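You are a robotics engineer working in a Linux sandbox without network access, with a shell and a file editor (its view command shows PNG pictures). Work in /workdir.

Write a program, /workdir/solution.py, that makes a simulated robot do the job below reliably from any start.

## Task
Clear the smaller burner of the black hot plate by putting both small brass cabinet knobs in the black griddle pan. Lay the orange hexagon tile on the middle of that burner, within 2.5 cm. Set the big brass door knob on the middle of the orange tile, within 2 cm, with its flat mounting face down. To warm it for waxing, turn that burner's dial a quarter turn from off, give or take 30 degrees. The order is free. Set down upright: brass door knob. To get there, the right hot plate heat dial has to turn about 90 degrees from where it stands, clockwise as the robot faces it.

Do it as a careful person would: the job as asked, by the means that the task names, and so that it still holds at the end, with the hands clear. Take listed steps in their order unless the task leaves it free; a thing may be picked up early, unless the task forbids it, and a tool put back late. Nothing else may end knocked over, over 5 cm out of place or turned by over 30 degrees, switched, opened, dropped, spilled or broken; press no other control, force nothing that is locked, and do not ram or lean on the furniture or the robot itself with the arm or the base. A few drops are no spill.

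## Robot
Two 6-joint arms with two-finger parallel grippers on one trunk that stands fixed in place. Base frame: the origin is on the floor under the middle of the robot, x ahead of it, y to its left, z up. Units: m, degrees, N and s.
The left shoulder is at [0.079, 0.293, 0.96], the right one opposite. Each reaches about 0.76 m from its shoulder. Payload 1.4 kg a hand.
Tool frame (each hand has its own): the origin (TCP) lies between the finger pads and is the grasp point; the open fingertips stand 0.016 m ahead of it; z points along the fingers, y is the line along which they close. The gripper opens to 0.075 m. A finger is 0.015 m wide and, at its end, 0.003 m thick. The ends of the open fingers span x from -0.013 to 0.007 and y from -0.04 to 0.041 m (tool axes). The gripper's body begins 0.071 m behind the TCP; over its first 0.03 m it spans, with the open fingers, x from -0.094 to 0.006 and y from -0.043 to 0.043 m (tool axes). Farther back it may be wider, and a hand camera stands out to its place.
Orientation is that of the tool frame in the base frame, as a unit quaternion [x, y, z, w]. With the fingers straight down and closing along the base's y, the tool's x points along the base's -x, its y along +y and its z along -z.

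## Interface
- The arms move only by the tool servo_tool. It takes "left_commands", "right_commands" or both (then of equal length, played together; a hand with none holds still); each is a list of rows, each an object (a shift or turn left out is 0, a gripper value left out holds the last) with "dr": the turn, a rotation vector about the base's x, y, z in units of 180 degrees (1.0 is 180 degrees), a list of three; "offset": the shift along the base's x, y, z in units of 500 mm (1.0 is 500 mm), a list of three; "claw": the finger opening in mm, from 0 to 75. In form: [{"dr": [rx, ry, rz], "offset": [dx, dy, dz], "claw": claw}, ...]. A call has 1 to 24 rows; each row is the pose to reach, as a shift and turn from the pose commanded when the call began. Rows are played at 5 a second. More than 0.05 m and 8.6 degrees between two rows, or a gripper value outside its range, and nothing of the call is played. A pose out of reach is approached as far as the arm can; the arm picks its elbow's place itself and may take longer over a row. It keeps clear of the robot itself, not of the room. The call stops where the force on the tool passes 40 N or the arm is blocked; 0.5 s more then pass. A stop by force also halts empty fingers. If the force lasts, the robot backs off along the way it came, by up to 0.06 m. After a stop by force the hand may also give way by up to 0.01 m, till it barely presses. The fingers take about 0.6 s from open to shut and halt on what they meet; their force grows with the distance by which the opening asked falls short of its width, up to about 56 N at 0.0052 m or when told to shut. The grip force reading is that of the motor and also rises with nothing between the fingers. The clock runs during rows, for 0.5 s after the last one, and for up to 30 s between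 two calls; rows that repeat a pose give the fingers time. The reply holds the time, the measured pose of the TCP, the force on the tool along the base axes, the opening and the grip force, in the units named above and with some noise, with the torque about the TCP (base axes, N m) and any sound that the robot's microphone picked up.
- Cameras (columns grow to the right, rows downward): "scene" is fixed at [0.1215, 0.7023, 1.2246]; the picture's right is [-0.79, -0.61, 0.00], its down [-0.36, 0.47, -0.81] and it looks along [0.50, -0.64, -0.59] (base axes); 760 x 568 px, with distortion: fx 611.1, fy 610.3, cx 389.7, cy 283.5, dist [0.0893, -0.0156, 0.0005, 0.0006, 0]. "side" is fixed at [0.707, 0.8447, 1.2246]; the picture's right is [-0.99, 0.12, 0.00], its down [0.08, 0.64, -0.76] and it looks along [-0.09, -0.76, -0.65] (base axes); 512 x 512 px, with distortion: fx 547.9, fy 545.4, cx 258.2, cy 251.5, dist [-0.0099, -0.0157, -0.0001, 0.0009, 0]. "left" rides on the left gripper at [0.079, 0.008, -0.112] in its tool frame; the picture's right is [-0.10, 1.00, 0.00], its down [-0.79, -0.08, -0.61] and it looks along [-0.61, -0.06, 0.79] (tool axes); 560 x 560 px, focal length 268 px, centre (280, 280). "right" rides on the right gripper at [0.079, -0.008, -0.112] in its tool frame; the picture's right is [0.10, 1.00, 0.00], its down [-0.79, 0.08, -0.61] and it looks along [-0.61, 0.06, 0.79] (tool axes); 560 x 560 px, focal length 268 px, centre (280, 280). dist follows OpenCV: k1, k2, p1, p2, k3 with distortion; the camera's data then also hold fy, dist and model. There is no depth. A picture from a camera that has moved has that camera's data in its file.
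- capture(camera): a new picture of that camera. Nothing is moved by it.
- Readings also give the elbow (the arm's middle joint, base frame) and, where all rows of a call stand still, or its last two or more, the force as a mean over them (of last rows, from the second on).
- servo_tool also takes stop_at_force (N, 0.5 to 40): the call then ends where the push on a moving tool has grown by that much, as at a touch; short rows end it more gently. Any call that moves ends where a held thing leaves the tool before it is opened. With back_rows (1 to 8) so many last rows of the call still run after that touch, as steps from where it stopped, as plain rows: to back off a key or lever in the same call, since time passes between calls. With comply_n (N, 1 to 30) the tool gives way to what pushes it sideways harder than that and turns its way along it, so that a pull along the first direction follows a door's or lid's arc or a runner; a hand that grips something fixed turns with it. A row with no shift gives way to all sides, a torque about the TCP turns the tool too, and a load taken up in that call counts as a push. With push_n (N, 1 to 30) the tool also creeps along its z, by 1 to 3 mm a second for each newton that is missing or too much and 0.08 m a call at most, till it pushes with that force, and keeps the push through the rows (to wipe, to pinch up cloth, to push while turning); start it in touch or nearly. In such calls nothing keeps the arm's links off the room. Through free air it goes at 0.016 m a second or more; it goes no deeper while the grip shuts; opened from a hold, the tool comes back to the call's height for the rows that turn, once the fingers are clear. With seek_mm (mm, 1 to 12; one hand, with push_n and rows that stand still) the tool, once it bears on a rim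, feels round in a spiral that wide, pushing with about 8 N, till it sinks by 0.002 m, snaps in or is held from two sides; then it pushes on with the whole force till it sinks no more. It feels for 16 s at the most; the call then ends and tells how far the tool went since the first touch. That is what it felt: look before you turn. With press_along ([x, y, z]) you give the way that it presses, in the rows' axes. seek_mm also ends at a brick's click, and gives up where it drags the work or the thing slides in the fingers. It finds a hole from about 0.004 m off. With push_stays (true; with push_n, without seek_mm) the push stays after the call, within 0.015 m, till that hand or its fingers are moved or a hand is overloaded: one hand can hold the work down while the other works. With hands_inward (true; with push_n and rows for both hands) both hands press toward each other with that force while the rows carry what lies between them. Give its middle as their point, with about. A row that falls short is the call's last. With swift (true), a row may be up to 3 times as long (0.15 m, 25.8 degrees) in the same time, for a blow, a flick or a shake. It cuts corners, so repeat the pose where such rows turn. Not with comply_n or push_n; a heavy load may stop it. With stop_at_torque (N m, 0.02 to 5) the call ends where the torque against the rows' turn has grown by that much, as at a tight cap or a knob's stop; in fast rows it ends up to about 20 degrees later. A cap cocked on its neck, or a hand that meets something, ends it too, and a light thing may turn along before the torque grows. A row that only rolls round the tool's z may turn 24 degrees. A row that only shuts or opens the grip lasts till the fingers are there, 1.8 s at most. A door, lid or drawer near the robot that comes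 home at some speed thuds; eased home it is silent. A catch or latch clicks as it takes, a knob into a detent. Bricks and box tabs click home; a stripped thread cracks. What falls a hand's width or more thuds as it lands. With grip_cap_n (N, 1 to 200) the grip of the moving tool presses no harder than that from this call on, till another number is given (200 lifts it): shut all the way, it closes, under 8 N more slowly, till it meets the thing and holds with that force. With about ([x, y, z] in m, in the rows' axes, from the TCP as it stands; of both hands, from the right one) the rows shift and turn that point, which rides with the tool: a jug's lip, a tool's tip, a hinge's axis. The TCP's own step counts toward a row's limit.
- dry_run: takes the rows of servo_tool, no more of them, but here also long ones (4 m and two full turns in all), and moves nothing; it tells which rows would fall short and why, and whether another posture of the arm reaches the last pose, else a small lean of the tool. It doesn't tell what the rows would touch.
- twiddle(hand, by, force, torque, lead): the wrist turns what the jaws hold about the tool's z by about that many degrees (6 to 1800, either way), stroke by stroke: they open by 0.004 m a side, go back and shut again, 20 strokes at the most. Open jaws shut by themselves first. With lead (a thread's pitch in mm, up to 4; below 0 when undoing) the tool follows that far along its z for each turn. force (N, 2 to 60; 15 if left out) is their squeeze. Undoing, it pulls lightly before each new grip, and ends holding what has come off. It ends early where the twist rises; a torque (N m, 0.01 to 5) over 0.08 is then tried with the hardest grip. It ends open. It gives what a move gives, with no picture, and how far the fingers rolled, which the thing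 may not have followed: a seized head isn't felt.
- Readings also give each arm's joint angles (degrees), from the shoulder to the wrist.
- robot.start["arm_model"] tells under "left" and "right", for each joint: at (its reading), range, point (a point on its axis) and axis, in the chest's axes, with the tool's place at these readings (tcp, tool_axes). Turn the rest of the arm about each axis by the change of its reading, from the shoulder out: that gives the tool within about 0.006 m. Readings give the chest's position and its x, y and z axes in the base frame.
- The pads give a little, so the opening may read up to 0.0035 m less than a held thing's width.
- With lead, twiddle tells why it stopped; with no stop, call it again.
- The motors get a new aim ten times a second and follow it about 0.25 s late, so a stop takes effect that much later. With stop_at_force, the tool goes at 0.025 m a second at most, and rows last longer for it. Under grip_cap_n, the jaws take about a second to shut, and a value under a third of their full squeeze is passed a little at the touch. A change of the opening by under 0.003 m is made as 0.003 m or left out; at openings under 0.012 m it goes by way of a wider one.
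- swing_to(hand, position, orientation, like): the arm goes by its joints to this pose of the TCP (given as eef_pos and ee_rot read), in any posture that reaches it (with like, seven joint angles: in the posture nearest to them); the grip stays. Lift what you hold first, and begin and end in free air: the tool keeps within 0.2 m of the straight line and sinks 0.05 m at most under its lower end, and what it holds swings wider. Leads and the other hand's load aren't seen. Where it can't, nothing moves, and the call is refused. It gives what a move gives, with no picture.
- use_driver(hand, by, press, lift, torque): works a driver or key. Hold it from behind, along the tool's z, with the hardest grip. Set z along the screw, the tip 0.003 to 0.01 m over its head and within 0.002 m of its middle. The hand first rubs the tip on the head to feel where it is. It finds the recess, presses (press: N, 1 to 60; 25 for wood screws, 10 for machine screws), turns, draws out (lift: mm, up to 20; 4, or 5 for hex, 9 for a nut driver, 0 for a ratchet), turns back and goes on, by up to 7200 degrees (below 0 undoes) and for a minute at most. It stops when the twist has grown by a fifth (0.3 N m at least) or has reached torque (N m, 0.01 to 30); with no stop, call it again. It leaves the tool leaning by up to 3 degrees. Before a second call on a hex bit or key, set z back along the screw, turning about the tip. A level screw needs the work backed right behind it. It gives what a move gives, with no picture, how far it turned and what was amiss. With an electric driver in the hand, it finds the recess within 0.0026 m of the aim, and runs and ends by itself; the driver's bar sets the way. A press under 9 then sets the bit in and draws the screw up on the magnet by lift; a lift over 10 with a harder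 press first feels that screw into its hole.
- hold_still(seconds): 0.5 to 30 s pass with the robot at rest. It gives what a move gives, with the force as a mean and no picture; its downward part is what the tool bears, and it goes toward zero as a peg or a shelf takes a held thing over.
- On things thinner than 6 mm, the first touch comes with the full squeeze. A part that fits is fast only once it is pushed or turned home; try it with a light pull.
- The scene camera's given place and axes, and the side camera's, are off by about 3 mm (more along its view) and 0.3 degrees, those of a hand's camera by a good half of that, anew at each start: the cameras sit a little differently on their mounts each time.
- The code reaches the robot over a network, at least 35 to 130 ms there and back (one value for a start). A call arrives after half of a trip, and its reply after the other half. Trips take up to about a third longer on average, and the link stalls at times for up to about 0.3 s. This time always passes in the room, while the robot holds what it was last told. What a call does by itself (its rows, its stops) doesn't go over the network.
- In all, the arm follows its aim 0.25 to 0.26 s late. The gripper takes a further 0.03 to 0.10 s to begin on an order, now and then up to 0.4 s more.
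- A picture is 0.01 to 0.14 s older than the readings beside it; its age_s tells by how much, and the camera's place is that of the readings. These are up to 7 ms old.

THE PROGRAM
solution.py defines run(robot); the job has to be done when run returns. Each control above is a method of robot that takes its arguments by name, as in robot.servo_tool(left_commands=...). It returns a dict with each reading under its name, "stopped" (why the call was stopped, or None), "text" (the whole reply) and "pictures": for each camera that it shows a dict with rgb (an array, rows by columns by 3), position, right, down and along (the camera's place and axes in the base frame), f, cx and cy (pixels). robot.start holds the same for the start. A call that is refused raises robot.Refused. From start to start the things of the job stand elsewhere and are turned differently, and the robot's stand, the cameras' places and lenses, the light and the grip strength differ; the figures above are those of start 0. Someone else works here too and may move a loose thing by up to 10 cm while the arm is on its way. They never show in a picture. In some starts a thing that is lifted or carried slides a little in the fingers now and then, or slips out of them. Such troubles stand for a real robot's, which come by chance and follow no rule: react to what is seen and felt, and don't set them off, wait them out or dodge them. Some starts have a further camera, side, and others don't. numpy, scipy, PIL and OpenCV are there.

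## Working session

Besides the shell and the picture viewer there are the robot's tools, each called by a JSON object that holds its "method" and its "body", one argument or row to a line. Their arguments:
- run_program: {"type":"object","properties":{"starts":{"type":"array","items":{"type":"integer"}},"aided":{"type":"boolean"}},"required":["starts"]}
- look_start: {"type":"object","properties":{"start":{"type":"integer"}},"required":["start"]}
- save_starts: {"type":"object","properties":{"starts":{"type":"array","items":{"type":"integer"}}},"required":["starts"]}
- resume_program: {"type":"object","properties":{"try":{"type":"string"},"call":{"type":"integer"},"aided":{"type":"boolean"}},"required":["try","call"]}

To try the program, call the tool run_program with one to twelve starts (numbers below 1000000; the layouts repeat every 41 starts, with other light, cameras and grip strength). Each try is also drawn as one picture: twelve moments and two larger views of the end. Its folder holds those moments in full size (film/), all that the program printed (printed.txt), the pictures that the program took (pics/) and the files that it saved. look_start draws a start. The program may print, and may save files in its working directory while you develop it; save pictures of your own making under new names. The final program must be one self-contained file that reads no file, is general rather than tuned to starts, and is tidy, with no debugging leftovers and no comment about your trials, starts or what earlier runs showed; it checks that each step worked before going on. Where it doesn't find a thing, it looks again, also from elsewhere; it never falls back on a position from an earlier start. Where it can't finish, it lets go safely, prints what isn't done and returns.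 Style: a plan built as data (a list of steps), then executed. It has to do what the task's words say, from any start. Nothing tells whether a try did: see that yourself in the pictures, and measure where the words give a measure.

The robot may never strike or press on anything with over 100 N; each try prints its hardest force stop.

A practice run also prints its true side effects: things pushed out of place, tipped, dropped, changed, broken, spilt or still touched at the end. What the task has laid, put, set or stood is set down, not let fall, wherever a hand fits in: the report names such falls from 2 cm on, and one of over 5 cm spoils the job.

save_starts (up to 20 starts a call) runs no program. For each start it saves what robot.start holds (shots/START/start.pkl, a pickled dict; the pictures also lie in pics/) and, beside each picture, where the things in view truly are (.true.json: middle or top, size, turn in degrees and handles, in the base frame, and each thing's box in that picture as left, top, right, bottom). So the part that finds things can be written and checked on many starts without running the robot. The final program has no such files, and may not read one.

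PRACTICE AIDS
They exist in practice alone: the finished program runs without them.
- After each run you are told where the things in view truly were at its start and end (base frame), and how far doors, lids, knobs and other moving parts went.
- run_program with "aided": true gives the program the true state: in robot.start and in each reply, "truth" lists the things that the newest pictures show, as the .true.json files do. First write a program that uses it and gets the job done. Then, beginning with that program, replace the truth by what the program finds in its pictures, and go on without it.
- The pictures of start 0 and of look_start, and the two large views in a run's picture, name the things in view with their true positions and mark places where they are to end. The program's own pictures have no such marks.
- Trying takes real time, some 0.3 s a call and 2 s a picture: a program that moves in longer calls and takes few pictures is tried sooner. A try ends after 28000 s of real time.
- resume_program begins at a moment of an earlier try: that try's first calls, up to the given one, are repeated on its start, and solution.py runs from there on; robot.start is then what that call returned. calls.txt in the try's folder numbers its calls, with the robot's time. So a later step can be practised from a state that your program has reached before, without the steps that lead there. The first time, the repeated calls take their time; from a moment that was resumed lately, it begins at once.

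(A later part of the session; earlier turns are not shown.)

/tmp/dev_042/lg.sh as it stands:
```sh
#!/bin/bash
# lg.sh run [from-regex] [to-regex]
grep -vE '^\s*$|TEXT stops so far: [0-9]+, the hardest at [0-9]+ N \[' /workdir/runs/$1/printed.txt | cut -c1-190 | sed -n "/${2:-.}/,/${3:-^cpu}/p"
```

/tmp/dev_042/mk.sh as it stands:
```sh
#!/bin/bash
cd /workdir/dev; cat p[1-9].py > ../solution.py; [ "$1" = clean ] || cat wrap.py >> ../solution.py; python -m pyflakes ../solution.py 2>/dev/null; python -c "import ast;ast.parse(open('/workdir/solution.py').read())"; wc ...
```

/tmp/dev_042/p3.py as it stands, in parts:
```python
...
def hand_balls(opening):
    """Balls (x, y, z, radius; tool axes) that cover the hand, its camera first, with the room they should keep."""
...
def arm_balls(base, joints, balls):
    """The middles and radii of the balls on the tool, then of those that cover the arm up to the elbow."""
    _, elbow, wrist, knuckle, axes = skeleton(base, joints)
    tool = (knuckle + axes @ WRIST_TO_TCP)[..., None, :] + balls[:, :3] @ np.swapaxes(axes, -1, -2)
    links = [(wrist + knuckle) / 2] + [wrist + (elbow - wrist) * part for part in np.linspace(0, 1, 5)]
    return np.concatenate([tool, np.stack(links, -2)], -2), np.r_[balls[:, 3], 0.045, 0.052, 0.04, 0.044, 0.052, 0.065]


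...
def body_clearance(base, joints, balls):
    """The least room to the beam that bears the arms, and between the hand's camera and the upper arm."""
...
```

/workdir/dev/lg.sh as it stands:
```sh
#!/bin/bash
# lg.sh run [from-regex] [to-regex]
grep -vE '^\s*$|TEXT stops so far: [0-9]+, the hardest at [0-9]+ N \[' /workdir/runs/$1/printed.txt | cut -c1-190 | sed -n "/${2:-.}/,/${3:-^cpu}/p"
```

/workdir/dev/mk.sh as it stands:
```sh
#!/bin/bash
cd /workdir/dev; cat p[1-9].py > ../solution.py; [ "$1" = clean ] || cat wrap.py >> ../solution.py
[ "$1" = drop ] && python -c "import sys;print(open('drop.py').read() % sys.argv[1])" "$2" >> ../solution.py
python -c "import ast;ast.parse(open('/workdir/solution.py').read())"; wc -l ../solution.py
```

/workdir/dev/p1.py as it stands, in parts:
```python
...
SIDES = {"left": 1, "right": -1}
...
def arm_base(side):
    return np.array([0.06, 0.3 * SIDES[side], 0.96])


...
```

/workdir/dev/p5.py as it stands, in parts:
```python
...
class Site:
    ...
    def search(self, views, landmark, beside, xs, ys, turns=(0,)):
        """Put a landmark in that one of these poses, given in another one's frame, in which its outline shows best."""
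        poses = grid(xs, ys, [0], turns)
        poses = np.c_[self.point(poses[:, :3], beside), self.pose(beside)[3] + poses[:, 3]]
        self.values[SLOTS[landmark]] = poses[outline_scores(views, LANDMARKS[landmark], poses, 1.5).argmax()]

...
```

```bash
cd /workdir/dev; ./mk.sh clean; ./lg.sh 071_start311 'tile drawn' 'dial a quarter' | cut -c1-260 | head -120; grep -h "TEXT" ../runs/071_start311/printed.txt | cut -c1-500 | head
```

```text
1963 ../solution.py
Next: the tile drawn over an edge
   [60] travel left c0.1 h10 p90 i12 err [-0.   1.4  1.1]
   [62] travel right c3.1 h2 p75 i60 err [-1.7  2.5 -0.5]
   [63] aim tile e[-0.1 -0.4  0.2]  shift [-0.   0.5  0. ] off [0.1 0.1 0.4 1.7 1.5 0.2]
   [64] settle [ 0.6 -0.1  1.3] sag [-0.  -0.2  0.1  0.1  0.  -0.3]
      [69] TRUE hexagon floor tile [0.427, -0.071, 0.493] -178.0 0
   [71] observe ri sc si tile e[-0.4 -0.3  0.1] door e[-0.2  0.4  0. ] firs e[ 1.2  0.1 -0. ] seco e[ 0.6  0.2 -0. ] box [-0.4 -1.4] 2
Next: the tile on the burner
   [73] travel right c0.1 h-10 p90 i12 err [ 1.5 -1.1  2.1]
   [75] travel left c5.2 h-28 p33 i66 err [-0.7  1.  -1.9]
   [76] aim tile e[-0.4 -0.3  0.3]  shift [ 1.1 -2.   1.1] off [ 0.5  0.2  0.4  6.1  0.6 -1.7]
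      [77] TEXT left hand out of reach, approached as far as the arm can: row 10 (row 10: the arm would meet the robot's body; short by 0.004 m and 0.0 degrees) [55.3, 101.9, 0.0, 94.4, -77.
Trouble: the left arm came too near the robot itself
   [78] grip [75.] 0.0748 err [ 0.3 -0.  -0.1] F [0.2, 0.5, 2.1]
      [79] TEXT left hand out of reach, approached as far as the arm can: row 1 (row 1: the arm would meet the robot's body; short by 0.008 m and 1.0 degrees) [55.3, 101.9, 0.0, 94.4, -77.3,
Trouble while letting go: the left arm came too near the robot itself
   [80] travel left c0.0 h23 p70 i452 err [-2.9  3.  -5.8]
   [81] update 0.64 True [ 0.3  0.2  0.7  5.2  0.8 -1.9]
   [83] observe le sc si tile e[-1.4 -0.3  0.3] door e[0.9 0.1 0. ] firs e[ 1.1  0.2 -0. ] seco e[ 1.5 -0.2 -0. ] box [-0.4 -1.4] 2
Next: the tile on the burner
   [84] travel left c5.0 h-43 p33 i10 err [-0.7 -0.9 -3.1]
   [85] aim tile e[-1.4 -0.3  0.4]  shift [ 1.1 -1.1  1.6] off [ 0.7  0.2  0.6  6.   0.5 -1.6]
   [90] settle [ 0.4 -0.7  0.2] sag [-0.  -0.7  0.1 -0.1  0.2 -0. ]
   [93] settle [-0.9  0.6 -0.7] sag [-0.1 -0.6  0.   0.1  0.2 -0. ]
   [95] grip [  0. 200.] 0.0 err [-4.  4. -6.] F [0.0, 1.0, 0.0]
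Trouble: the fingers did not get hold of the tile
   [98] travel left c0.0 h-37 p70 i172 err [ 1.7  2.7 -0. ]
      [99] TRUE hexagon floor tile [0.447, -0.085, 0.493] -178.0 0
   [99] update 0.64 True [ 0.4  0.1  0.7  5.5  0.3 -1.8]
   [101] observe le sc si tile e[ 0.1 -1.8  0.3] door e[ 1.8 -0.4  0. ] firs e[ 1.1  1.3 -0. ] seco e[ 0.9  1.4 -0. ] box [ 1.1 -0.8] 1
Next: the tile drawn over an edge
   [102] travel left c0.1 h10 p90 i12 err [-4.9  0.6  0.8]
   [104] travel right c4.8 h-88 p85 i24 err [-1.9  2.3 -0.8]
   [105] aim tile e[-0.2 -1.7  0.3]  shift [-1.   0.2 -0.1] off [0.  0.1 0.4 1.8 1.5 0.2]
   [106] settle [ 0.1 -0.8 -0.1] sag [-0.  -0.  -0.2  0.1  0.1 -0.5]
      [111] TRUE hexagon floor tile [0.45, -0.058, 0.493] 168.0 0
   [113] observe ri sc si tile e[-0.6 -0.9  0.3] door e[-0.  -0.3  0. ] firs e[ 0.9  0.3 -0. ] seco e[ 0.8 -0.1 -0. ] box [ 0.4 -0.9] 1
Next: the tile on the burner
   [115] travel right c0.1 h-10 p90 i12 err [ 1.6 -0.3  0.8]
   [117] travel left c2.1 h-74 p27 i231 err [ -4.5   0.9 -12. ]
   [118] aim tile e[-0.6 -0.9  0.3]  shift [-0.5 -0.8  1.3] off [ 0.3  0.3  0.6  5.9  0.3 -2.1]
   [123] settle [-0.6  0.3  1.2] sag [-0.4 -0.7  1.   0.6 -0.6 -0.2]
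   [126] settle [-2.1  0.9 -0.9] sag [-0.3 -0.7  1.   0.9 -0.6  0. ]
   [128] grip [  0. 200.] 0.0064 err [-8.5  5.4 -9.7] F [0.3, -0.5, -0.5]
   [129] took tile [ 8.1  0.  42.2] w 0.0059 err [-7.7  6.6 -9.4]
   [129] route 3 over [28 30 32 34 36 38 37 87 88 90 92 28 29 21 24 28] z [ 78  80  82  84  86  88  87  87  88  90  92  93  94  96  99 103]
   [130] travel left c0.1 h-8 p31 i73 err [-8.9  5.2 -6.2]
      [131] TRUE hexagon floor tile [0.602, 0.164, 0.555] -125.0 28
   [133] held [ 8.1  0.  42.2] -> [ 6.6  0.  56.7] turn [ 0.  0. -0.] before e[-13.8   4.4   4.6] after e[-1.7  1.3 -3. ] w 0.0059
   [133] route 1 over [28 29 31 32 34 35] z [103 105 106 108 109 111]
   [134] travel left c0.1 h-8 p31 i73 err [-4.4  2.1 -6. ]
   [135] settle [ 0.8 -0.9  0.9] sag [-0.4 -0.7 -0.   1.3 -0.6 -0.4]
      [140] TRUE hexagon floor tile [0.599, 0.167, 0.518] -128.0 0
   [142] observe le sc si tile e[-0.1  0.1  0.5] door e[-0.6 -0.8  0. ] firs e[ 1.   0.4 -0. ] seco e[ 0.8 -0.  -0. ] box [ 0.3 -0.8] 1
Next: the door knob upright on the tile's middle
   [144] travel left c0.1 h10 p90 i12 err [-8.8  0.9 -3.7]
   [146] travel right c0.0 h23 p56 i0 err [-1.9  2.5 -0.3]
   [147] aim door knob e[-0.4 -0.7  0. ]  shift [0. 0. 0.] off [0.  0.1 0.3 2.1 1.5 0.3]
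   [149] aim door knob e[-0.4 -0.7  0.1]  shift [-0.1 -0.5 -0.5] off [0.1 0.1 0.3 2.2 1.4 0.2]
   [150] settle [-0.6 -0.8 -0.4] sag [-0.  -0.   0.  -0.   0.3 -0. ]
   [151] grip [68.   6.5] 0.0691 err [2.9 0.4 2.4] F [-1.9, -1.0, 2.2]
   [155] settle [-3.1 -0.8 -2.3] sag [-0.  -0.   0.2 -0.2  0.3 -0. ]
   [156] grip [64.   6.5] 0.0651 err [ 1.6 -0.3  0.8] F [-0.2, 0.1, 0.1]
   [157] grip [60.   6.5] 0.0616 err [ 1.6 -0.2  0.4] F [0.5, 0.3, 0.2]
   [158] grip [56.   6.5] 0.0616 err [ 1.6 -0.2  0.4] F [0.1, 0.2, -0.6]
   [159] grip [  0. 200.] 0.0607 err [ 1.5 -0.2  0.5] F [-2.0, -0.2, 0.8]
   [160] took door knob [ 4.8  0.  14.4] w 0.0607 err [-2.  -1.7 -2.4]
   [160] route 4 over [ 24  40  56  72  88 104 104 104 104 104 104 104 104 104 104 104  88  73  57  41  25] z [ 24  40  56  72  88 104 104 104 104 104 104 104 104 104 104 104  89  73  57  41
   [161] travel right c0.0 h50 p56 i0 err [0.2 1.3 1.6]
      [162] TRUE brass door knob [0.386, 0.078, 0.497] 178.0 1
   [162] held [ 4.8  0.  14.4] -> [ 4.5 -0.  14.5] turn [-0. -1. -0.] before e[0.6 0.3 0.4] after e[0.7 0.5 0.4] w 0.0607
   [165] settle [-0.7  0.2 -0.5] sag [-0.   0.1  0.2 -0.4  0.2 -0.3]
   [167] grip [75.] 0.0748 err [ 0.8 -0.6  1.6] F [-1.6, -1.6, 3.8]
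      [170] TRUE brass door knob [0.385, 0.079, 0.472] 178.0 0
   [172] observe ri sc si tile e[-0.1  0.1  0.5] door e[0.5 0.5 0. ] firs e[ 1.   0.3 -0. ] seco e[ 0.9  0.4 -0. ] box [ 0.4 -0.8] 1
Next: the door knob upright on the tile's middle
   [174] travel right c0.1 h-10 p90 i12 err [ 0.5 -1.6 -1.3]
   [175] travel left c0.0 h-37 p56 i0 err [-5.3  2.4 -9.8]
   [176] aim door knob e[0.5 0.6 0. ]  shift [-0.8 -2.3  0.9] off [ 0.3  0.3  0.5  5.6  0.1 -2.2]
   [178] aim door knob e[0.5 0.6 0. ]  shift [-0.8 -2.2  1.3] off [ 0.3  0.3  0.4  5.6  0.  -2.2]
   [183] settle [ 2.  -2.3  2.1] sag [ 0.2 -0.7  0.2  1.3  0.6  0.1]
   [184] grip [68.   6.5] 0.068 err [-1.1  1.5 -2.1] F [-0.1, 1.0, 2.6]
   [188] settle [ 2.9 -2.7  2.6] sag [ 0.2 -0.7  0.1  1.3  0.6  0.1]
   [189] grip [64.   6.5] 0.064 err [-2.1  2.2 -2.5] F [-1.0, 0.3, 1.7]
   [190] grip [60.   6.5] 0.0609 err [-2.1  2.3 -2.6] F [-0.6, 0.4, 2.4]
   [191] grip [56.   6.5] 0.0609 err [-2.1  2.3 -2.6] F [-0.2, 0.3, 2.2]
   [192] grip [  0. 200.] 0.0603 err [-3.3  3.5 -2.6] F [-3.3, 2.0, 9.0]
   [193] took door knob [-2.5 -0.  15.1] w 0.0603 err [-4.4  5.1 -2.9]
   [193] route 4 over [ 29  45  61  77  93 109 107 106 106  42  44  43  31  31  25  26  26  25  25  25  24] z [ 29  45  62  78  93 109 107 106 106 107 109 107 107 106 107 108 108 108 107 107
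   [194] travel left c0.0 h-15 p56 i0 err [-1.8  3.4  1.1]
      [195] TRUE brass door knob [0.594, 0.167, 0.579] -164.0 1
   [195] held [-2.5 -0.  15.1] -> [-1.5  0.  15.5] turn [ 0. -2.  0.] before e[0.7 1.  0.4] after e[ 0.1  1.2 -0.5] w 0.059
   [200] settle [-0.5 -0.9  0.2] sag [-0.1 -0.3 -1.   1.3  0.5 -0.4]
   [202] grip [75.] 0.075 err [ 3.9 -0.6  1.8] F [0.3, -0.5, 1.4]
      [205] TRUE brass door knob [0.602, 0.168, 0.554] -163.0 0
   [207] observe le sc si tile e[0.4 0.7 0.5] door e[ 0.4  0.2 -0. ] firs e[ 1.   0.4 -0. ] seco e[ 0.9  0.  -0. ] box [ 0.3 -0.7] 1
Next: the dial a quarter turn from off
      [46] TEXT stopped in row 4 (left hand): the held thing left the tool; the commanded pose is now the measured one [11.4, 87.8, 0.0, 72.0, -20.1, 90.0, -2.5] [0.5968, 0.1938, 0.5496]
      [77] TEXT left hand out of reach, approached as far as the arm can: row 10 (row 10: the arm would meet the robot's body; short by 0.004 m and 0.0 degrees) [55.3, 101.9, 0.0, 94.4, -77.5, 112.7, 103.6] [0.3571, -0.0857, 0.5454]
      [79] TEXT left hand out of reach, approached as far as the arm can: row 1 (row 1: the arm would meet the robot's body; short by 0.008 m and 1.0 degrees) [55.3, 101.9, 0.0, 94.4, -77.3, 112.7, 103.6] [0.3573, -0.0855, 0.545]
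      [217] TEXT heard: click [45.5, 107.8, 0.0, 62.9, -3.2, 152.2, 3.7] [0.417, 0.1447, 0.4877]
```

```bash
cd /workdir/dev; grep -l "too near the robot" ../runs/*/printed.txt | tr '\n' ' '; echo; cat > t72.py <<'E'
import sys,re,glob,ast
sys.path.insert(0,'..')
import numpy as np, solution as S
for f in sorted(glob.glob('../runs/*/printed.txt')):
    for l in open(f):
        if 'TEXT' in l and 'would meet' in l:
            m=re.findall(r'\[[-\d., ]+\]',l)
            side='left' if 'left hand' in l else 'right'
            try: a=ast.literal_eval(m[-2])
            except Exception: continue
            if len(a)!=7: continue
            mirror=-S.SIDES[side]
            q=np.array([mirror*a[0],a[1],a[3]-S.WRIST_KINK,a[4],mirror*(a[5]-90),mirror*a[6]])
            pts,r=S.arm_balls(S.arm_base(side),q,S.hand_balls(.06))
            beam=np.linalg.norm(np.maximum(np.abs(pts-S.BEAM_MIDDLE)-S.BEAM_HALF,0),axis=-1)-r
            print(f.split('/')[2],side,q.round(0),round(1e3*S.body_clearance(S.arm_base(side),q,S.hand_balls(.06)),1),beam.argmin()-len(r),round(beam.min()*1e3,1),re.search(r'would meet[^)]*',l).group(0))
E
python t72.py
```

```text
../runs/020_start12/printed.txt ../runs/022_start12/printed.txt ../runs/026_start9/printed.txt ../runs/058_start229/printed.txt ../runs/062_start255/printed.txt ../runs/062_start262/printed.txt ../runs/065_start211/printed.txt ../runs/070_start311/printed.txt ../runs/071_start311/printed.txt 
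018_start28 right [-29.  45. 120.   2.   0.  -3.] 7.5 -102 7.5 would meet the robot's body; short by 0.015 m and 1.0 degrees
020_start12 right [ 58.  96.  85. -56.  47. -46.] 7.0 -2 7.0 would meet the robot's body; short by 0.006 m and 0.0 degrees
020_start12 right [ 63.  92.  93. -55.  48. -41.] -8.1 -3 -8.1 would meet the robot's body; short by 0.003 m and 0.0 degrees
022_start12 left [ -55.  105.   76.  -72.  -27. -107.] 13.0 -1 13.0 would meet the robot's body; short by 0.005 m and 0.0 degrees
022_start12 left [ -55.  105.   77.  -72.  -27. -107.] 12.9 -1 12.9 would meet the robot's body; short by 0.003 m and 0.0 degrees
026_start9 left [-56.  79. 107. -47. -48. -30.] 10.7 -5 10.7 would meet the robot's body; short by 0.007 m and 0.0 degrees
058_start229 left [ -55.  101.   82.  -78.  -21. -102.] 14.6 -2 14.6 would meet the robot's body; short by 0.005 m and 0.0 degrees
058_start229 left [ -56.  101.   83.  -79.  -22. -102.] 12.8 -2 12.8 would meet the robot's body; short by 0.006 m and 0.0 degrees
065_start211 right [ 53. 113.  66. -75.  52.  -5.] 3.3 -1 3.3 would meet the robot's body; short by 0.003 m and 0.0 degrees
065_start211 right [ 53. 113.  66. -75.  52.  -4.] 3.6 -1 3.6 would meet the robot's body; short by 0.006 m and 1.0 degrees
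071_start311 left [ -55.  102.   81.  -78.  -23. -104.] 14.9 -2 14.9 would meet the robot's body; short by 0.004 m and 0.0 degrees
071_start311 left [ -55.  102.   81.  -77.  -23. -104.] 14.9 -2 14.9 would meet the robot's body; short by 0.008 m and 1.0 degrees
```

```bash
cd /workdir/dev; cat p5.py p6.py
```

```text
# ---------------------------------------------------------------- the work place

# Heights are above the counter. The hot plate's own frame starts under the middle of its smaller burner,
# with x away from the dials and y toward the bigger burner.
COUNTER_HEIGHT = 0.44
PLATE_TOP, RING_TOP, BURNER_TOP, PAN_FLOOR, PAN_TOP = 0.0645, 0.0655, 0.075, 0.0795, 0.091
BURNER_RADIUS, RING_RADIUS, PAN_RADIUS, PAN_FLOOR_RADIUS = 0.0725, 0.0805, 0.125, 0.103
BIG_BURNER = np.array([0.0, 0.25, 0.0])
PLATE_LID = rectangle(-0.1248, 0.1238, -0.124, 0.374, 0.0616)
PLATE_FOOT = rectangle(-0.1348, 0.1217, -0.1226, 0.373, 0.0097)
DIAL_FOOT, DIAL_AXIS, DIAL_WIDTH = np.array([-0.138, 0.0, 0.0375]), np.array([0.977, 0.0, -0.21]), 0.034
DIAL_RIM = DIAL_FOOT + circle(0.016, count=24) @ turn(1, -78).T
LANDMARKS = {
    "plate": np.r_[outline(PLATE_LID, FAR, DARK), outline(PLATE_FOOT, NEAR, DARK, closed=False),
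                   outline(PLATE_FOOT[[3, 0]], NEAR, BRIGHT, closed=False),
                   outline(circle(RING_RADIUS, RING_TOP, 72), NEAR, BRIGHT)],
    "dials": np.r_[outline(DIAL_RIM, inside=BRIGHT), outline(DIAL_RIM + BIG_BURNER, inside=BRIGHT)],
    "pan": np.r_[outline(circle(PAN_RADIUS, PAN_TOP, 72), FAR), outline(circle(PAN_RADIUS, PAN_TOP, 36), NEAR, BRIGHT, 1)],
    "counter": outline([0.9 * Y, 0 * Y], inside=BRIGHT, closed=False),
    "counter's end": outline([0 * X, 0.45 * X], inside=BRIGHT, closed=False),
}
NEARBY = np.linspace(-0.12, 0.12, 81)
# Where the poses of the landmarks and the errors of the cameras and joints stand among the fitted values.
SLOTS = {"plate": [0, 1, 2, 3], "dials": [0, 1, 2, 3], "pan": [4, 5, 2, 3], "counter": [6, 7, 2, 8], "counter's end": [6, 7, 2, 8],
         "scene": np.arange(9, 15), "side": np.arange(15, 21), "left": np.arange(21, 27), "right": np.arange(27, 33),
         "left play": np.arange(33, 39), "right play": np.arange(39, 45),
         "left base": np.arange(45, 48), "right base": np.arange(48, 51)}
POSE_DOUBT = [0.015, 0.015, 0.003, 3.0, 0.01, 0.01, 0.01, 0.01, 1.0]
CAMERA_DOUBT = [0.004] * 3 + [0.3] * 3
JOINT_DOUBT = [0.4, 0.3, 0.3, 2.8, 1.8, 2.8]
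JOINT_PLAY = [0.2, 0.2, 0.25, 0.35, 0.3, 0.3]
BASE_DOUBT = [0.003] * 3
FIRST_SPREAD = np.diag(np.r_[POSE_DOUBT, 2 * CAMERA_DOUBT, 2 * JOINT_DOUBT, 2 * JOINT_PLAY, 2 * BASE_DOUBT] ** 2)
HOME, HOME_ERROR = np.array([0.0, 33.0, 80.0, 53.0, 0.0, 0.0]), np.array([0.005, 0.002, 0.002])
FLEX = np.array([0.0, 0.0, 0.5, 0.8, 0.0, 0.0])
# How a hand's camera may sit off its given place (along its own axes), and the edges of a finger that tell (tool axes).
MOUNT_SHIFTS, MOUNT_DOUBT = grid(*[np.linspace(-0.0048, 0.0048, 25)] * 2, np.linspace(-0.009, 0.009, 31)), [0.0015, 0.0015, 0.003]
FINGER_EDGES = (np.array([(-0.0439, 0.0014, -0.029), (-0.0058, -0.0004, 0.0132)]),
                np.array([(0.0061, 0.0027, 0.0122), (0.006, 0.0073, -0.0127), (0.006, 0.0181, -0.0384)]))


def arm_errors(side, values, joints):
    """The shifted base of an arm, and the offsets on these read joint angles, that give its hand's true pose.

    Each joint has a lasting offset, some play, and flexes under the weight of the next link.
    The base is shifted so that the lasting offsets leave the TCP nearly in its place in the home posture.
    """
    lasting, play, shift = (values[..., SLOTS[side + part]] for part in ("", " play", " base"))
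    base = arm_base(side) + HOME_ERROR * [1, SIDES[side], 1] + shift + forward(0, HOME)[0] - forward(0, HOME + lasting)[0]
    slopes = np.cumsum(joints) - joints[0] + WRIST_KINK * (np.arange(6) > 2)
    return base, lasting + play + FLEX * np.sin(np.radians(slopes))


def hand_hulls(opening):
    """Convex sets of points (tool axes) round the fingers and the gripper's body."""
    finger = np.array([[0.008, -0.001, 0.018], [-0.014, -0.001, 0.018], [0.008, 0.005, 0.018], [0.008, -0.001, -0.066],
                       [0.008, 0.03, -0.066], [0.008, 0.03, -0.05], [-0.085, -0.001, -0.055], [-0.085, 0.02, -0.055]])
    finger += opening / 2 * Y
    return [finger, finger * [1, -1, 1], grid([0.008, -0.09], [-0.058, 0.058], [-0.057, -0.085]),
            grid([0.0, -0.088], [-0.044, 0.044], [-0.08, -0.17])]


class Site:
    """The hot plate, the pan and the counter, fitted together with the errors of the cameras and the joints."""

    def __init__(self, robot, arms):
        self.robot, self.arms = robot, arms
        self.values = np.zeros(len(FIRST_SPREAD))
        self.spread = FIRST_SPREAD.copy()
        self.last_looked = {side: arm.read_joints() for side, arm in arms.items()}
        self.mount_scores = dict.fromkeys(arms, -0.05 * np.square(MOUNT_SHIFTS / MOUNT_DOUBT).sum(1))
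        self.fixed = [name for name in robot.start["pictures"] if name not in arms]

    def pose(self, landmark):
        return self.values[SLOTS[landmark]]

    def point(self, local, landmark="plate"):
        return placed(np.atleast_2d(local), self.pose(landmark)).reshape(np.shape(local))

    def local(self, points):
        """Points in the hot plate's own frame."""
        pose = self.pose("plate")
        return (points - pose[:3]) @ turn(2, pose[3])

    def solids(self):
        """What stands in the arms' way, by name. An oven with things on it adjoins the counter's right end."""
        _, _, floor, heading = self.pose("plate")
        along, pan = self.pose("counter")[3], self.pose("pan")[:3]
        return {
            "counter": Solid(self.point([0.26, 0.7, 0], "counter"), (0.26, 0.7), floor, along),
            "oven": Solid(self.point([0.26, -0.3, 0], "counter"), (0.26, 0.3), floor + 0.3, along),
            "things on the oven": Solid(self.point([0.29, -0.3, 0], "counter"), (0.23, 0.295), floor + 0.47, along),
            "plate": Solid(self.point(PLATE_LID.mean(0)), tuple(np.ptp(PLATE_LID, axis=0)[:2] / 2), floor + PLATE_TOP, heading),
            "burner": Solid(self.point(0 * Z), (BURNER_RADIUS,), floor + BURNER_TOP),
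            "pan": Solid(pan, (PAN_FLOOR_RADIUS,), floor + PAN_FLOOR),
            "pan rim": Solid(pan, (PAN_RADIUS,), floor + PAN_TOP, hollow=PAN_FLOOR_RADIUS),
        }

    def view(self, camera):
        """A new picture, placed as well as is known, with the arms masked out."""
        view = View(self.robot.capture(camera=camera)["pictures"][camera])
        view.camera, view.mount = camera, (view.eye, view.axes)
        if camera in self.arms:
            view.joints = self.arms[camera].read_joints()
            tcp, axes = forward(arm_base(camera), view.joints)
            view.mount = (view.eye - tcp) @ axes, axes.T @ view.axes
            self.check_mount(view, self.arms[camera])
        view.eye, view.axes = self.camera_pose(view, self.values)
        for side, arm in self.arms.items():
            tcp, axes = arm.pose()
            for hull in hand_hulls(arm.opening()):
                view.cover(tcp + hull @ axes.T)
            if side != camera:
                bones = skeleton(arm.read_base, arm.posture(tcp, axes)[0])[:4]
                for ends in zip(bones, bones[1:]):
                    view.cover((np.array(ends)[:, None] + 0.06 * np.r_[np.eye(3), -np.eye(3)]).reshape(-1, 3))
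        view.plain *= view.free
        return view

    def check_mount(self, view, arm):
        """Gather evidence of where a hand's camera sits, from where the open fingers show in its picture."""
        if arm.opening() < 0.04:
            return
        tcp, tool = arm.read_pose()
        eye, axes = (view.eye - tcp) @ tool, tool.T @ view.axes
        marks = np.concatenate([outline((edge + arm.opening() / 2 * Y) * [1, side, 1], spacing=0.004, closed=False)
                                for edge in FINGER_EDGES for side in (1, -1)])
        poses = -MOUNT_SHIFTS @ axes.T @ np.eye(3, 4)
        scores = edge_scores([view], lambda view, trials: trace(marks, trials, view, eye, axes), poses, 1.0)
        self.mount_scores[arm.side] = self.mount_scores[arm.side] + scores

    def camera_pose(self, view, values):
        eye, axes = view.mount
        if view.camera not in self.arms:
            errors = values[..., SLOTS[view.camera]]
            return eye + errors[..., :3], spin(errors[..., 3:]) @ axes
        base, offset = arm_errors(view.camera, values, view.joints)
        tcp, tool = forward(base, shortened(base - arm_base(view.camera), view.joints + offset))
        return tcp + tool @ (eye + axes @ MOUNT_SHIFTS[self.mount_scores[view.camera].argmax()]), tool @ axes

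    def tracer(self, views, landmarks=LANDMARKS, thin=1):
        """A function that traces the landmarks in one of these views for trials of all the values."""
        screens = [self.solids()[name] for name in ("plate", "pan", "pan rim")]
        marks = {(view, name): LANDMARKS[name][in_sight(self.point(LANDMARKS[name][:, :3], name), view.eye, screens)][::thin]
                 for view in views for name in landmarks}

        def draw(view, trials):
            eye, axes = self.camera_pose(view, trials)
            return np.concatenate([trace(marks[view, name], trials[:, SLOTS[name]], view, eye[:, None], axes)
                                   for name in landmarks], axis=1)
        return draw

    def adopt(self, values, spread, views):
        self.values, self.spread = values, spread
        for side, arm in self.arms.items():
            arm.base, arm.offset = arm_errors(side, values, arm.read_joints())
        for view in views:
            view.eye, view.axes = self.camera_pose(view, values)

    def align(self, view, landmarks, trials=5000):
        """Search as widely as the doubt goes for the values that explain a picture, then fit them.

        Returns the share of the marks in sight that found their edge.
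        """
        views = [view]
        draw, sketch = self.tracer(views, landmarks), self.tracer(views, landmarks, thin=3)
        random, root = np.random.default_rng(0), np.linalg.cholesky(self.spread)
        steps = np.zeros((1, len(self.values)))
        for blur, width, kept in ((8, 1.2, 400), (4, 0.35, 150), (2.5, 0.18, 60), (1.5, 0.1, 30)):
            steps = steps[random.integers(len(steps), size=trials)] + width * random.normal(size=(trials, len(self.values)))
            steps = steps[np.argsort(-edge_scores(views, sketch, self.values + steps @ root.T, blur))[:kept * trials // 5000]]
        fits = [fit_edges(views, draw, self.values, self.spread, self.values + root @ step) for step in (0 * steps[0], *steps[::3])]
        values, spread, found, sought = max(fits, key=lambda fit: fit[2] - np.square(np.linalg.solve(root, fit[0] - self.values)).sum() / 2)
        self.adopt(values, spread, views)
        return found / (sought + 10)

    def refit(self, views, landmarks):
        """Fit all values afresh to these views."""
        prior = np.where(np.arange(len(self.values)) < len(POSE_DOUBT), self.values, 0)
        prior[SLOTS["plate"][2]] = COUNTER_HEIGHT
        self.adopt(*fit_edges(views, self.tracer(views, landmarks), prior, FIRST_SPREAD, self.values, (4, 3, 2))[:2], views)

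    def search(self, views, landmark, beside, xs, ys, turns=(0,)):
        """Put a landmark in that one of these poses, given in another one's frame, in which its outline shows best."""
        poses = grid(xs, ys, [0], turns)
        poses = np.c_[self.point(poses[:, :3], beside), self.pose(beside)[3] + poses[:, 3]]
        self.values[SLOTS[landmark]] = poses[outline_scores(views, LANDMARKS[landmark], poses, 1.5).argmax()]

    def has_moved(self, landmark, views):
        """Whether a landmark's outline shows far better somewhere else."""
        shifts = grid(NEARBY, NEARBY, [0], [0])
        scores = outline_scores(views, LANDMARKS[landmark], self.pose(landmark) + shifts, 2)
        return scores.max() > 1.25 * scores[np.linalg.norm(shifts, axis=1) < 0.01].max() + 0.7

    def find_plate(self, views):
        body = np.r_[outline(PLATE_LID, FAR, DARK, 0.04), outline(PLATE_FOOT, NEAR, DARK, 0.04)]
        rings = np.r_[outline(circle(BURNER_RADIUS, BURNER_TOP, 12), spacing=1),
                      outline(circle(PAN_RADIUS, PAN_TOP) + BIG_BURNER, spacing=1)]
        poses = grid(np.arange(0.3, 0.85, 0.015), np.arange(-0.65, 0.5, 0.015), [COUNTER_HEIGHT], np.arange(-60, 61, 4))
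        scores = outline_scores(views, body, poses, 5)
        best = np.argsort(-scores)[:3000]
        scores = scores[best] + outline_scores(views, rings, poses[best], 4)
        self.values[SLOTS["plate"]] = poses[best[scores.argmax()]]
        self.values[SLOTS["pan"][:2]] = self.point(BIG_BURNER)[:2]

    def survey(self, fixed, hands):
        """Find the landmarks and the arms' errors from scratch. Returns whether all pictures bear them out.

        In the end each picture is matched anew to what the others show, in case it had locked on to wrong edges.
        """
        self.adopt(np.zeros(len(FIRST_SPREAD)), FIRST_SPREAD.copy(), fixed + hands)
        self.find_plate(fixed)
        for view in fixed:
            self.align(view, ["plate"])
        self.search(fixed, "pan", "plate", *(BIG_BURNER[:2, None] + NEARBY))
        self.search(fixed, "counter", "plate", np.arange(-0.45, -0.14, 0.002), [-0.3], np.arange(-1, 8.1, 0.5))
        self.refit(fixed, ["plate", "pan", "counter"])
        for view in hands:
            self.align(view, ["plate", "pan", "counter"])
        views, shares = fixed + hands, []
        self.search(views, "counter's end", "counter", [0], np.arange(-0.5, 0.1, 0.002))
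        for view in views:
            self.refit([other for other in views if other is not view], LANDMARKS)
            shares.append(self.align(view, LANDMARKS))
        self.refit(views, LANDMARKS)
        return min(shares) > 0.38

    def update(self, view, afresh=False):
        """Let a new picture of a hand's camera correct that arm's joint offsets; afresh, little is taken as known."""
        lasting, play = SLOTS[view.camera], SLOTS[f"{view.camera} play"]
        kept = np.ones(len(self.values))
        kept[play] = 0.8 * np.exp(-np.abs(view.joints - self.last_looked[view.camera]).max() / 30)
        self.values = kept * self.values
        self.spread = self.spread * np.outer(kept, kept) + FIRST_SPREAD * (1 - kept ** 2)
        self.spread[lasting, lasting] += afresh * np.square(JOINT_DOUBT) / 2
        self.last_looked[view.camera] = view.joints
        return self.align(view, LANDMARKS, 5000 if afresh else 2000)


# ---------------------------------------------------------------- the loose things

WORK_RADIUS = 0.44
BOX_HALF, BOX_HEIGHT, BOX_BAND = (0.045, 0.03), 0.05, 0.28
TILE_CORNER, TILE_FLAT, TILE_THICKNESS = 0.045, 0.039, 0.007


def lathe(*profile):
    """Convex pieces of a round thing, from (radius, height) pairs."""
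    return np.array([np.r_[circle(*low), circle(*high)] for low, high in zip(profile, profile[1:])])


def on_its_side(axes):
    return abs(axes[2, 2]) < 0.7


@dataclass(eq=False)
class Thing:
    """A loose thing: how it looks, its middle and axes as last seen, and whether it may have tumbled over."""
    name: str
    colour: str
    pieces: np.ndarray
    middle: np.ndarray = None
    axes: np.ndarray = None
    disturbed: bool = False

    def __post_init__(self):
        self.radius, self.height = self.pieces[..., 0].max(), np.ptp(self.pieces[..., 2])
        self.pieces = self.pieces - (self.pieces[..., 2].max() - self.height / 2) * Z

    def seen(self):
        return self.middle is not None

    def rise(self, axes):
        """How high the middle is above what the thing rests on."""
        return self.radius if on_its_side(axes) else self.height / 2

    def base(self):
        return self.middle - self.rise(self.axes) * Z

    def solid(self):
        radius = np.hypot(self.radius, self.height / 2) if on_its_side(self.axes) else self.radius
        return Solid(self.middle, (radius,), self.middle[2] + self.rise(self.axes))

    def area(self, view, middle):
        """Roughly how many pixels it fills where nothing hides it."""
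        return 1.2 * self.radius * self.height * (view.focal[0] / np.linalg.norm(middle - view.eye)) ** 2

    def overlap(self, view, middle, axes):
        """Of the pixels that it would fill in that pose: the evidence for it, those of its colour, those in sight."""
        pixels = view.pixels(middle + self.pieces @ axes.T)
        low = np.maximum(pixels.min((0, 1)) - 2, 0).astype(int)
        high = np.minimum(pixels.max((0, 1)) + 3, view.size).astype(int)
        if pixels.min() < -9e3 or np.any(high <= low):
            return np.zeros(3)
        mask = np.zeros((high - low)[::-1], np.uint8)
        for piece in (pixels - low) * 16:
            cv2.fillConvexPoly(mask, cv2.convexHull(piece.astype(np.int32)), 255, cv2.LINE_AA, 4)
        window = np.s_[low[1]:high[1], low[0]:high[0]]
        colour, plain = view.colours[self.colour][window] * mask / 255, view.plain[window] * (mask / 255)
        return np.array([colour.sum() - 0.4 * plain.sum(), colour.sum(), colour.sum() + plain.sum()])

    def fit(self, views, pose_of, units):
        """The pose pose_of(values), for values near 0, in which it shows best, and the evidence for that pose."""
        def evidence(values):
            return sum(self.overlap(view, *pose_of(values))[0] / area for view, area in zip(views, areas))

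        values = np.zeros(len(units))
        areas = [self.area(view, pose_of(values)[0]) for view in views]
        best = evidence(values)
        for size in (8, 4, 2, 1, 0.5):
            for _ in range(4):
                trials = values + size * np.r_[np.diag(units), -np.diag(units)]
                scores = [evidence(trial) for trial in trials]
                if max(scores) <= best:
                    break
                values, best = trials[np.argmax(scores)], max(scores)
        return pose_of(values), best

    def fit_resting(self, views, middle, axes):
        """The same for a thing that may only have slid and turned on its support."""
        units = [0.001, 0.001, 2.0] if self.colour == "orange" or on_its_side(axes) else [0.001, 0.001]
        return self.fit(views, lambda values: (middle + [*values[:2], 0], turn(2, sum(values[2:])) @ axes), units)

    def fit_on(self, views, base, axes):
        """The same for a thing near a point of its support. A disturbed one may also be upside down or on its side."""
        ways_up = [np.eye(3), turn(0, 180), *(turn(2, np.arange(0, 360, 60)) @ turn(1, 90))] if self.disturbed else [axes]
        fits = [self.fit_resting(views, base + self.rise(axes) * Z, axes) for axes in ways_up]
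        return max(fits, key=lambda fit: fit[1] * (1 if fit is fits[0] else 0.85))

    def share(self, views, middle, axes):
        """Which share of it shows its colour, as far as it is in sight, in the picture that shows it best."""
        return max(coloured / (seen + 25) for _, coloured, seen in (self.overlap(view, middle, axes) for view in views))

    def exposed(self, view, middle, axes):
        """Whether enough of it would be in sight to tell if it is there."""
        return self.overlap(view, middle, axes)[2] > 0.4 * self.area(view, middle)

    def screen(self, view, solids):
        """Leave those pixels out of a picture in which one of the solids stands before the thing."""
        size = np.hypot(self.radius, self.height / 2) + 0.01
        points = self.middle + grid(*[np.linspace(-size, size, 41)] * 2) @ square_to(self.middle - view.eye)
        hidden = ~in_sight(points, view.eye, [solid for solid in solids if solid.top > self.base()[2] + 0.004])
        reach = 1 + 0.08 * size * view.focal[0] / np.linalg.norm(self.middle - view.eye)
        for pixel in view.pixels(points[hidden]):
            cv2.circle(view.plain, np.int32(pixel), int(reach), 0, -1)

    def erase(self, views):
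        """Take the thing out of the pictures' colour maps, so that it is not found twice."""
        for view in views:
            mask = np.zeros_like(view.free)
            for piece in view.pixels(self.middle + self.pieces @ self.axes.T):
                if piece.min() > -9e3:
                    cv2.fillConvexPoly(mask, cv2.convexHull(piece.astype(np.int32)), 1)
            kept = 1 - cv2.dilate(mask, np.ones((7, 7), np.uint8))
            view.colours[self.colour] *= kept
            view.plain *= kept


def make_things():
    knob = lathe((0.0125, 0), (0.015, 0.0045), (0.006, 0.0125), (0.005, 0.021), (0.009, 0.025))
    return [Thing("tile", "orange", np.r_[circle(TILE_CORNER, 0, 6), circle(TILE_CORNER, TILE_THICKNESS, 6)][None]),
            Thing("door knob", "brass", lathe((0.031, 0), (0.031, 0.005), (0.012, 0.012), (0.011, 0.03), (0.024, 0.041),
                                              (0.027, 0.05), (0.016, 0.064))),
            Thing("first cabinet knob", "brass", knob), Thing("second cabinet knob", "brass", knob)]


def find(thing, views, near, solids, heights=()):
    """Search pictures for a thing that rests near a point, on one of the solids or at one of the heights. Returns its pose."""
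    places = []
    for view in views:
        count, _, stats, centres = cv2.connectedComponentsWithStats(np.uint8(view.colours[thing.colour] > 0.5))
        for centre in centres[1:][stats[1:, cv2.CC_STAT_AREA] > 12]:
            for top in {solid.top for solid in solids} | set(heights):
                place = view.at_height(centre, top + thing.height / 2)
                under = support(solids, place)
                if flat_distance(place, near) < WORK_RADIUS and (under == top or top in heights and 0 < under < top):
                    places.append(place)
    places.sort(key=lambda place: -sum(thing.overlap(view, place, np.eye(3))[0] / thing.area(view, place) for view in views))
    distinct = [place for index, place in enumerate(places)
                if all(np.linalg.norm(place - other) > 0.008 for other in places[:index])]
    fits = [thing.fit_on(views, place - thing.height / 2 * Z, np.eye(3)) for place in distinct[:4]]
    if fits:
        pose, _ = max(fits, key=lambda fit: fit[1])
        return pose, thing.share(views, *pose)
    return None, 0


def find_box(tile, views, box):
    """The box under the tile, by the blue bands along the foot of its long sides and along one edge of its top.

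    As far as the pictures don't say otherwise, it is where it was last seen, or else under the tile's middle.
    """
    along, across = grid(np.linspace(-0.95, 0.95, 16) * BOX_HALF[0], np.linspace(0.15, 0.85, 3)).T
    bands = [(np.outer(along, X) + side * BOX_HALF[1] * Y + np.outer(across, BOX_BAND * BOX_HEIGHT * Z), side * Y) for side in (1, -1)]
    bands.append((np.outer(along, X) + np.outer(1 - 2 * BOX_BAND * across, BOX_HALF[1] * Y) + BOX_HEIGHT * Z, Z))
    foot = tile.base() - BOX_HEIGHT * Z
    last = box if box and box.rim_distance(tile.middle) < 0 else None

    def scores(poses):
        total = -4 * flat_distance(poses, (last.centre if last else foot) @ np.eye(3, 4))
        if last:
            total -= 0.1 * np.abs(np.sin(np.radians(poses[:, 3] - last.heading)))
        for view in views:
            evidence = cv2.GaussianBlur((1.4 * view.blue - 0.4 * view.plain) * view.free, (0, 0), 0.7)
            sight = (view.eye - foot) / np.linalg.norm(view.eye - foot)
            for points, normal in bands:
                facing = np.maximum(turn(2, poses[:, 3]) @ normal @ sight, 0)
                total += facing * view.sample(evidence, view.pixels(placed(points, poses))).mean(1)
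        return total

    poses = np.r_[foot, 0] + grid(*[np.linspace(-0.042, 0.042, 15)] * 2, [0], np.arange(0, 360, 8))
    poses = poses[np.argsort(-scores(poses))[:6], None] + grid(*[np.linspace(-0.004, 0.004, 9)] * 2, [0], np.linspace(-6, 6, 9))
    best = max(zip(scores(poses.reshape(-1, 4)), poses.reshape(-1, 4)), key=lambda pair: pair[0])[1]
    return Solid(best[:3], BOX_HALF, tile.base()[2], best[3])


def read_dial(view, foot, heading):
    """Where the dial's bright disc shows near this foot, and how far its fin is turned clockwise from upright."""
    axis, right = turn(2, heading) @ DIAL_AXIS, level(heading - 90)

    def point(place):
        """The point for a place on the dial's face, given as a complex number: to the right and up."""
        return foot + place.real[..., None] * right + place.imag[..., None] * np.cross(right, axis)

    def tones(places):
        return cv2.remap(view.tone, view.pixels(point(places) - 0.012 * axis).astype(np.float32), None, cv2.INTER_LINEAR)

    middles, rim = grid(*[np.linspace(-0.012, 0.012, 49)] * 2) @ [[1], [1j]], np.exp(2j * np.pi * np.arange(48) / 48)
    contrast = np.tanh(tones(middles + 0.015 * rim) - tones(middles + 0.0175 * rim)).mean(1)
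    if contrast.max() < 0.68:
        raise Trouble("the dial is not where it was")
    middle, angles = middles[contrast.argmax(), 0], np.arange(-45, 135)
    patch = grid(np.linspace(-0.007, 0.007, 29), np.linspace(-0.011, 0.011, 23)) @ [1, 1j]
    profiles = tones(middle + np.outer(np.exp(-1j * np.radians(angles)), patch)).reshape(len(angles), 29, 23).mean(2)
    return point(middle), angles[np.square(np.diff(profiles)).sum(1).argmax()]
```

```bash
cd /workdir/dev; cat sweep.py; cat t71.py | head -40; python - <<'E'
import pickle
v=pickle.load(open('vals41.pkl','rb')); print(type(v), len(v)); k=list(v)[0]; print(k, v[k] if isinstance(v,dict) else '')
E
```

```text
_J = []
_hook(Job, '__init__', lambda r, j, *a: _J.append(j))
_run0 = _run
def _run(robot):
    _run0(robot); job = _J[0]; rng = np.random.default_rng(1); site = job.site; print('SWEEP', _P.n)
    import io, contextlib
    for arm in job.arms:
        n = 0
        while n < 22:
            point = site.point([-0.08, rng.uniform(-.1, .15), .04])
            axes = attitude(bearing(arm, point) + rng.uniform(-45, 45), rng.uniform(15, 90), rng.choice([0, rng.uniform(-100, 100), rng.uniform(-100, 100)]))
            tcp = point - axes @ ([0.079, 0, -0.112] + rng.uniform(.22, .36) * np.array([-0.3, 0, 0.95]))
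            with contextlib.redirect_stdout(io.StringIO()):
                try:
                    m = easiest([arm], tcp[None, None], axes[None, None], .075, grown(job.obstacles(), .02, .03), np.zeros(1), 'x')
                    if m.cost > 1 or (tcp + axes @ [.079, 0, -.112])[2] < .6: continue
                    job.travel(m)
                except Trouble as e: continue
                job.look(arm, n == 0); n += 1
exec(open('rv.py').read())
def test(run,n,true,lying=True):
    job,views=Run(run).at(n); k=job.knobs[0]; k.middle=np.array(true); k.axes=turn(1,90) if lying else np.eye(3)
    def cost(pull):
        shift = -pull * level(job.site.pose("plate")[3])
        solids = [replace(solid, centre=solid.centre + shift) for solid in job.obstacles(k)]
        out=[]
        for arm in job.arms:
            t,a,c=ways_to_hold(arm, KNOB_GRASP, k.middle[None] + shift, solids); i=np.unravel_index(c.argmin(),c.shape); R=a[i]
            out.append('%s c%.1f h%d p%d hold%d'%(arm.side,c.min(),heading_of(R[:,2]),-np.degrees(np.arcsin(R[2,2])),i[1]%7))
        return out
    print(run,cost(0),cost(.024),cost(.032),job.too_far(k))
test('057_start213',230,[.624,-.02,.519]); test('057_start224',241,[.64,.115,.519])
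<class 'list'> 41
[ 6.40338116e-01  1.41622421e-02  4.39915118e-01  3.07407608e-02
  6.20568884e-01  2.54408508e-01  4.01486078e-01 -4.01082278e-01
  3.54969638e-02  7.84261865e-04 -5.02077874e-04 -5.26982079e-04
 -1.59482339e-01  5.17922719e-02  1.84094371e-01  5.04461735e-04
  1.74655447e-03  1.08926516e-03 -1.60169809e-01  1.21428777e-03
 -7.77862412e-02 -7.00943470e-02 -2.42289387e-02 -3.65863678e-02
 -2.69858655e+00  1.26404028e+00  2.88918874e+00 -4.73661741e-02
 -1.07842224e-02 -1.28721210e-02 -1.01662650e+00  6.52306786e-01
  3.12272455e+00 -3.97491092e-02  8.03532970e-03  2.90438998e-03
 -2.69771128e-02  5.77223694e-02  2.71049750e-02 -8.25410462e-03
  1.85700426e-02  2.88078850e-02  6.77969090e-03  1.44374884e-02
  3.66877392e-02 -3.41201102e-04 -7.83955885e-04 -5.85783409e-04
 -5.09770958e-04  1.28910247e-04 -7.13928119e-04] 
```

```bash
cd /workdir/dev; cat rv.py; grep -l vals41 *.py; cat $(grep -l vals41 *.py | tail -1)
```

```text
exec(open('ld.py').read())
import pickle,json,re
from PIL import Image
def pic(f): return dict(json.load(open(f)),rgb=np.array(Image.open(f[:-4]+'png').convert('RGB')))
_cm = View.colour_maps
def _cm2(self, rgb): self.rgb = rgb; return _cm(rgb)
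View.colour_maps = _cm2
class Run:
    def __init__(s,name):
        s.d='/workdir/runs/'+name; s.U=pickle.load(open(s.d+'/upd.pkl','rb'))
        s.F=[f for f in sorted(glob.glob(s.d+'/pics/*.json')) if not f.endswith('true.json')]
        s.log=open(s.d+'/printed.txt').read()
    def truth(s,n,name):
        L=[(int(m[1]),eval(m[2]),float(m[3]),float(m[4])) for m in re.finditer(r'\[(\d+)\] TRUE %s (\[.*?\]) (\S+) (\S+)'%name,s.log)]
        return [l for l in L if l[0]<=n+2]
    def at(s,n,fixed=True):
        u=[u for u in s.U if u['n']==n][0]; side=u['side']; r={**u['replies']['left'],**{k:v for k,v in u['replies']['right'].items() if k.startswith('right')}}
        ax=Rotation.from_quat(r[side+'_ee_rot']).as_matrix(); e=r[side+'_eef_pos']+ax@[.079,.008*SIDES[side],-.112]
        k=sum(x['side']==side and x['n']<=n for x in s.U)
        H=[f for f in s.F if f.endswith(side+'.json')]; c=[(np.linalg.norm(json.load(open(f))['position']-e)+1e-4*abs(i-k-2),f) for i,f in enumerate(H)]
        f=min(c)[1]; P={side:pic(f)}
        for g in s.F[s.F.index(f)+1:]:
            cam=g.split('_')[-1][:-5]
            if cam in SIDES or cam in P: break
            P[cam]=pic(g)
        class R:
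            start=dict(r,pictures={c:pic(g) for g in s.F if '/000_' in g for c in [g.split('_')[-1][:-5]]})
            capture=staticmethod(lambda camera:dict(pictures=P))
        job=Job(R); job.site.adopt(u['values'].copy(),FIRST_SPREAD*.05,[])
        return job,[job.site.view(c) for c in P if fixed or c==side]
t62.py
t66.py
from ld import *
import pickle,re
V=pickle.load(open('vals41.pkl','rb'))
# disturbances
seen={}
for d in sorted(glob.glob('../runs/0[2-4]*')):
    n=int(d.split('start')[1]); t=open(d+'/printed.txt').read()
    if 'aim' not in t: continue
    c,R=frame(n%41); pre=t.split('grip')[0] if 'no longer' not in t.split('took')[0] else t.split('took')[0]
    K=[np.array(eval(m)) for m in re.findall(r'TRUE cabinet knob (\[.*?\])',pre)]
    L=[(k-c)@R*1e3 for k in K]; new=[l[:2].round() for l in L if min(np.hypot(l[0]+50,l[1]-15),np.hypot(l[0]-10,l[1]-35))>8]
    seen.setdefault(n,[]).append(new[0].astype(int).tolist() if new else None)
print({k:v[-1] if not any(v) else [x for x in v if x][0] for k,v in sorted(seen.items())})
def margin(arm,p):
    """how far the fingertips can get beyond the axis of a knob whose top is at p"""
    best=-1
    for over in np.arange(.06,-.04,-.001):
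        turned,pitch=grid(np.arange(-30,31,7.5),np.arange(24,60,4)).T; ax=attitude(bearing(arm,p)+turned,pitch)
        tcp=p-.003*Z+over*level(bearing(arm,p)+turned)-ax@[-0.0,0,.0145]
        if np.minimum(arm.reach(tcp,ax)[1],arm.posture(tcp,ax)[1]).max()>0: return over*1e3
    return -40
for n in range(41):
    j=Job(Fake(n)); S=j.site; S.adopt(V[n],FIRST_SPREAD,[])
    for a in j.arms: a.base,a.offset=arm_errors(a.side,V[n],np.array([0,112,10,30,0,0.]))
    c,R=frame(n)
    m=[[margin(a,S.point([*k,.1])) for a in j.arms] for k in ((.01,.035),(.045,0),(.03,-.03))]
    if max(m[1])<15: print(n,c[:2]*1e3,np.array(m).round().tolist())
```

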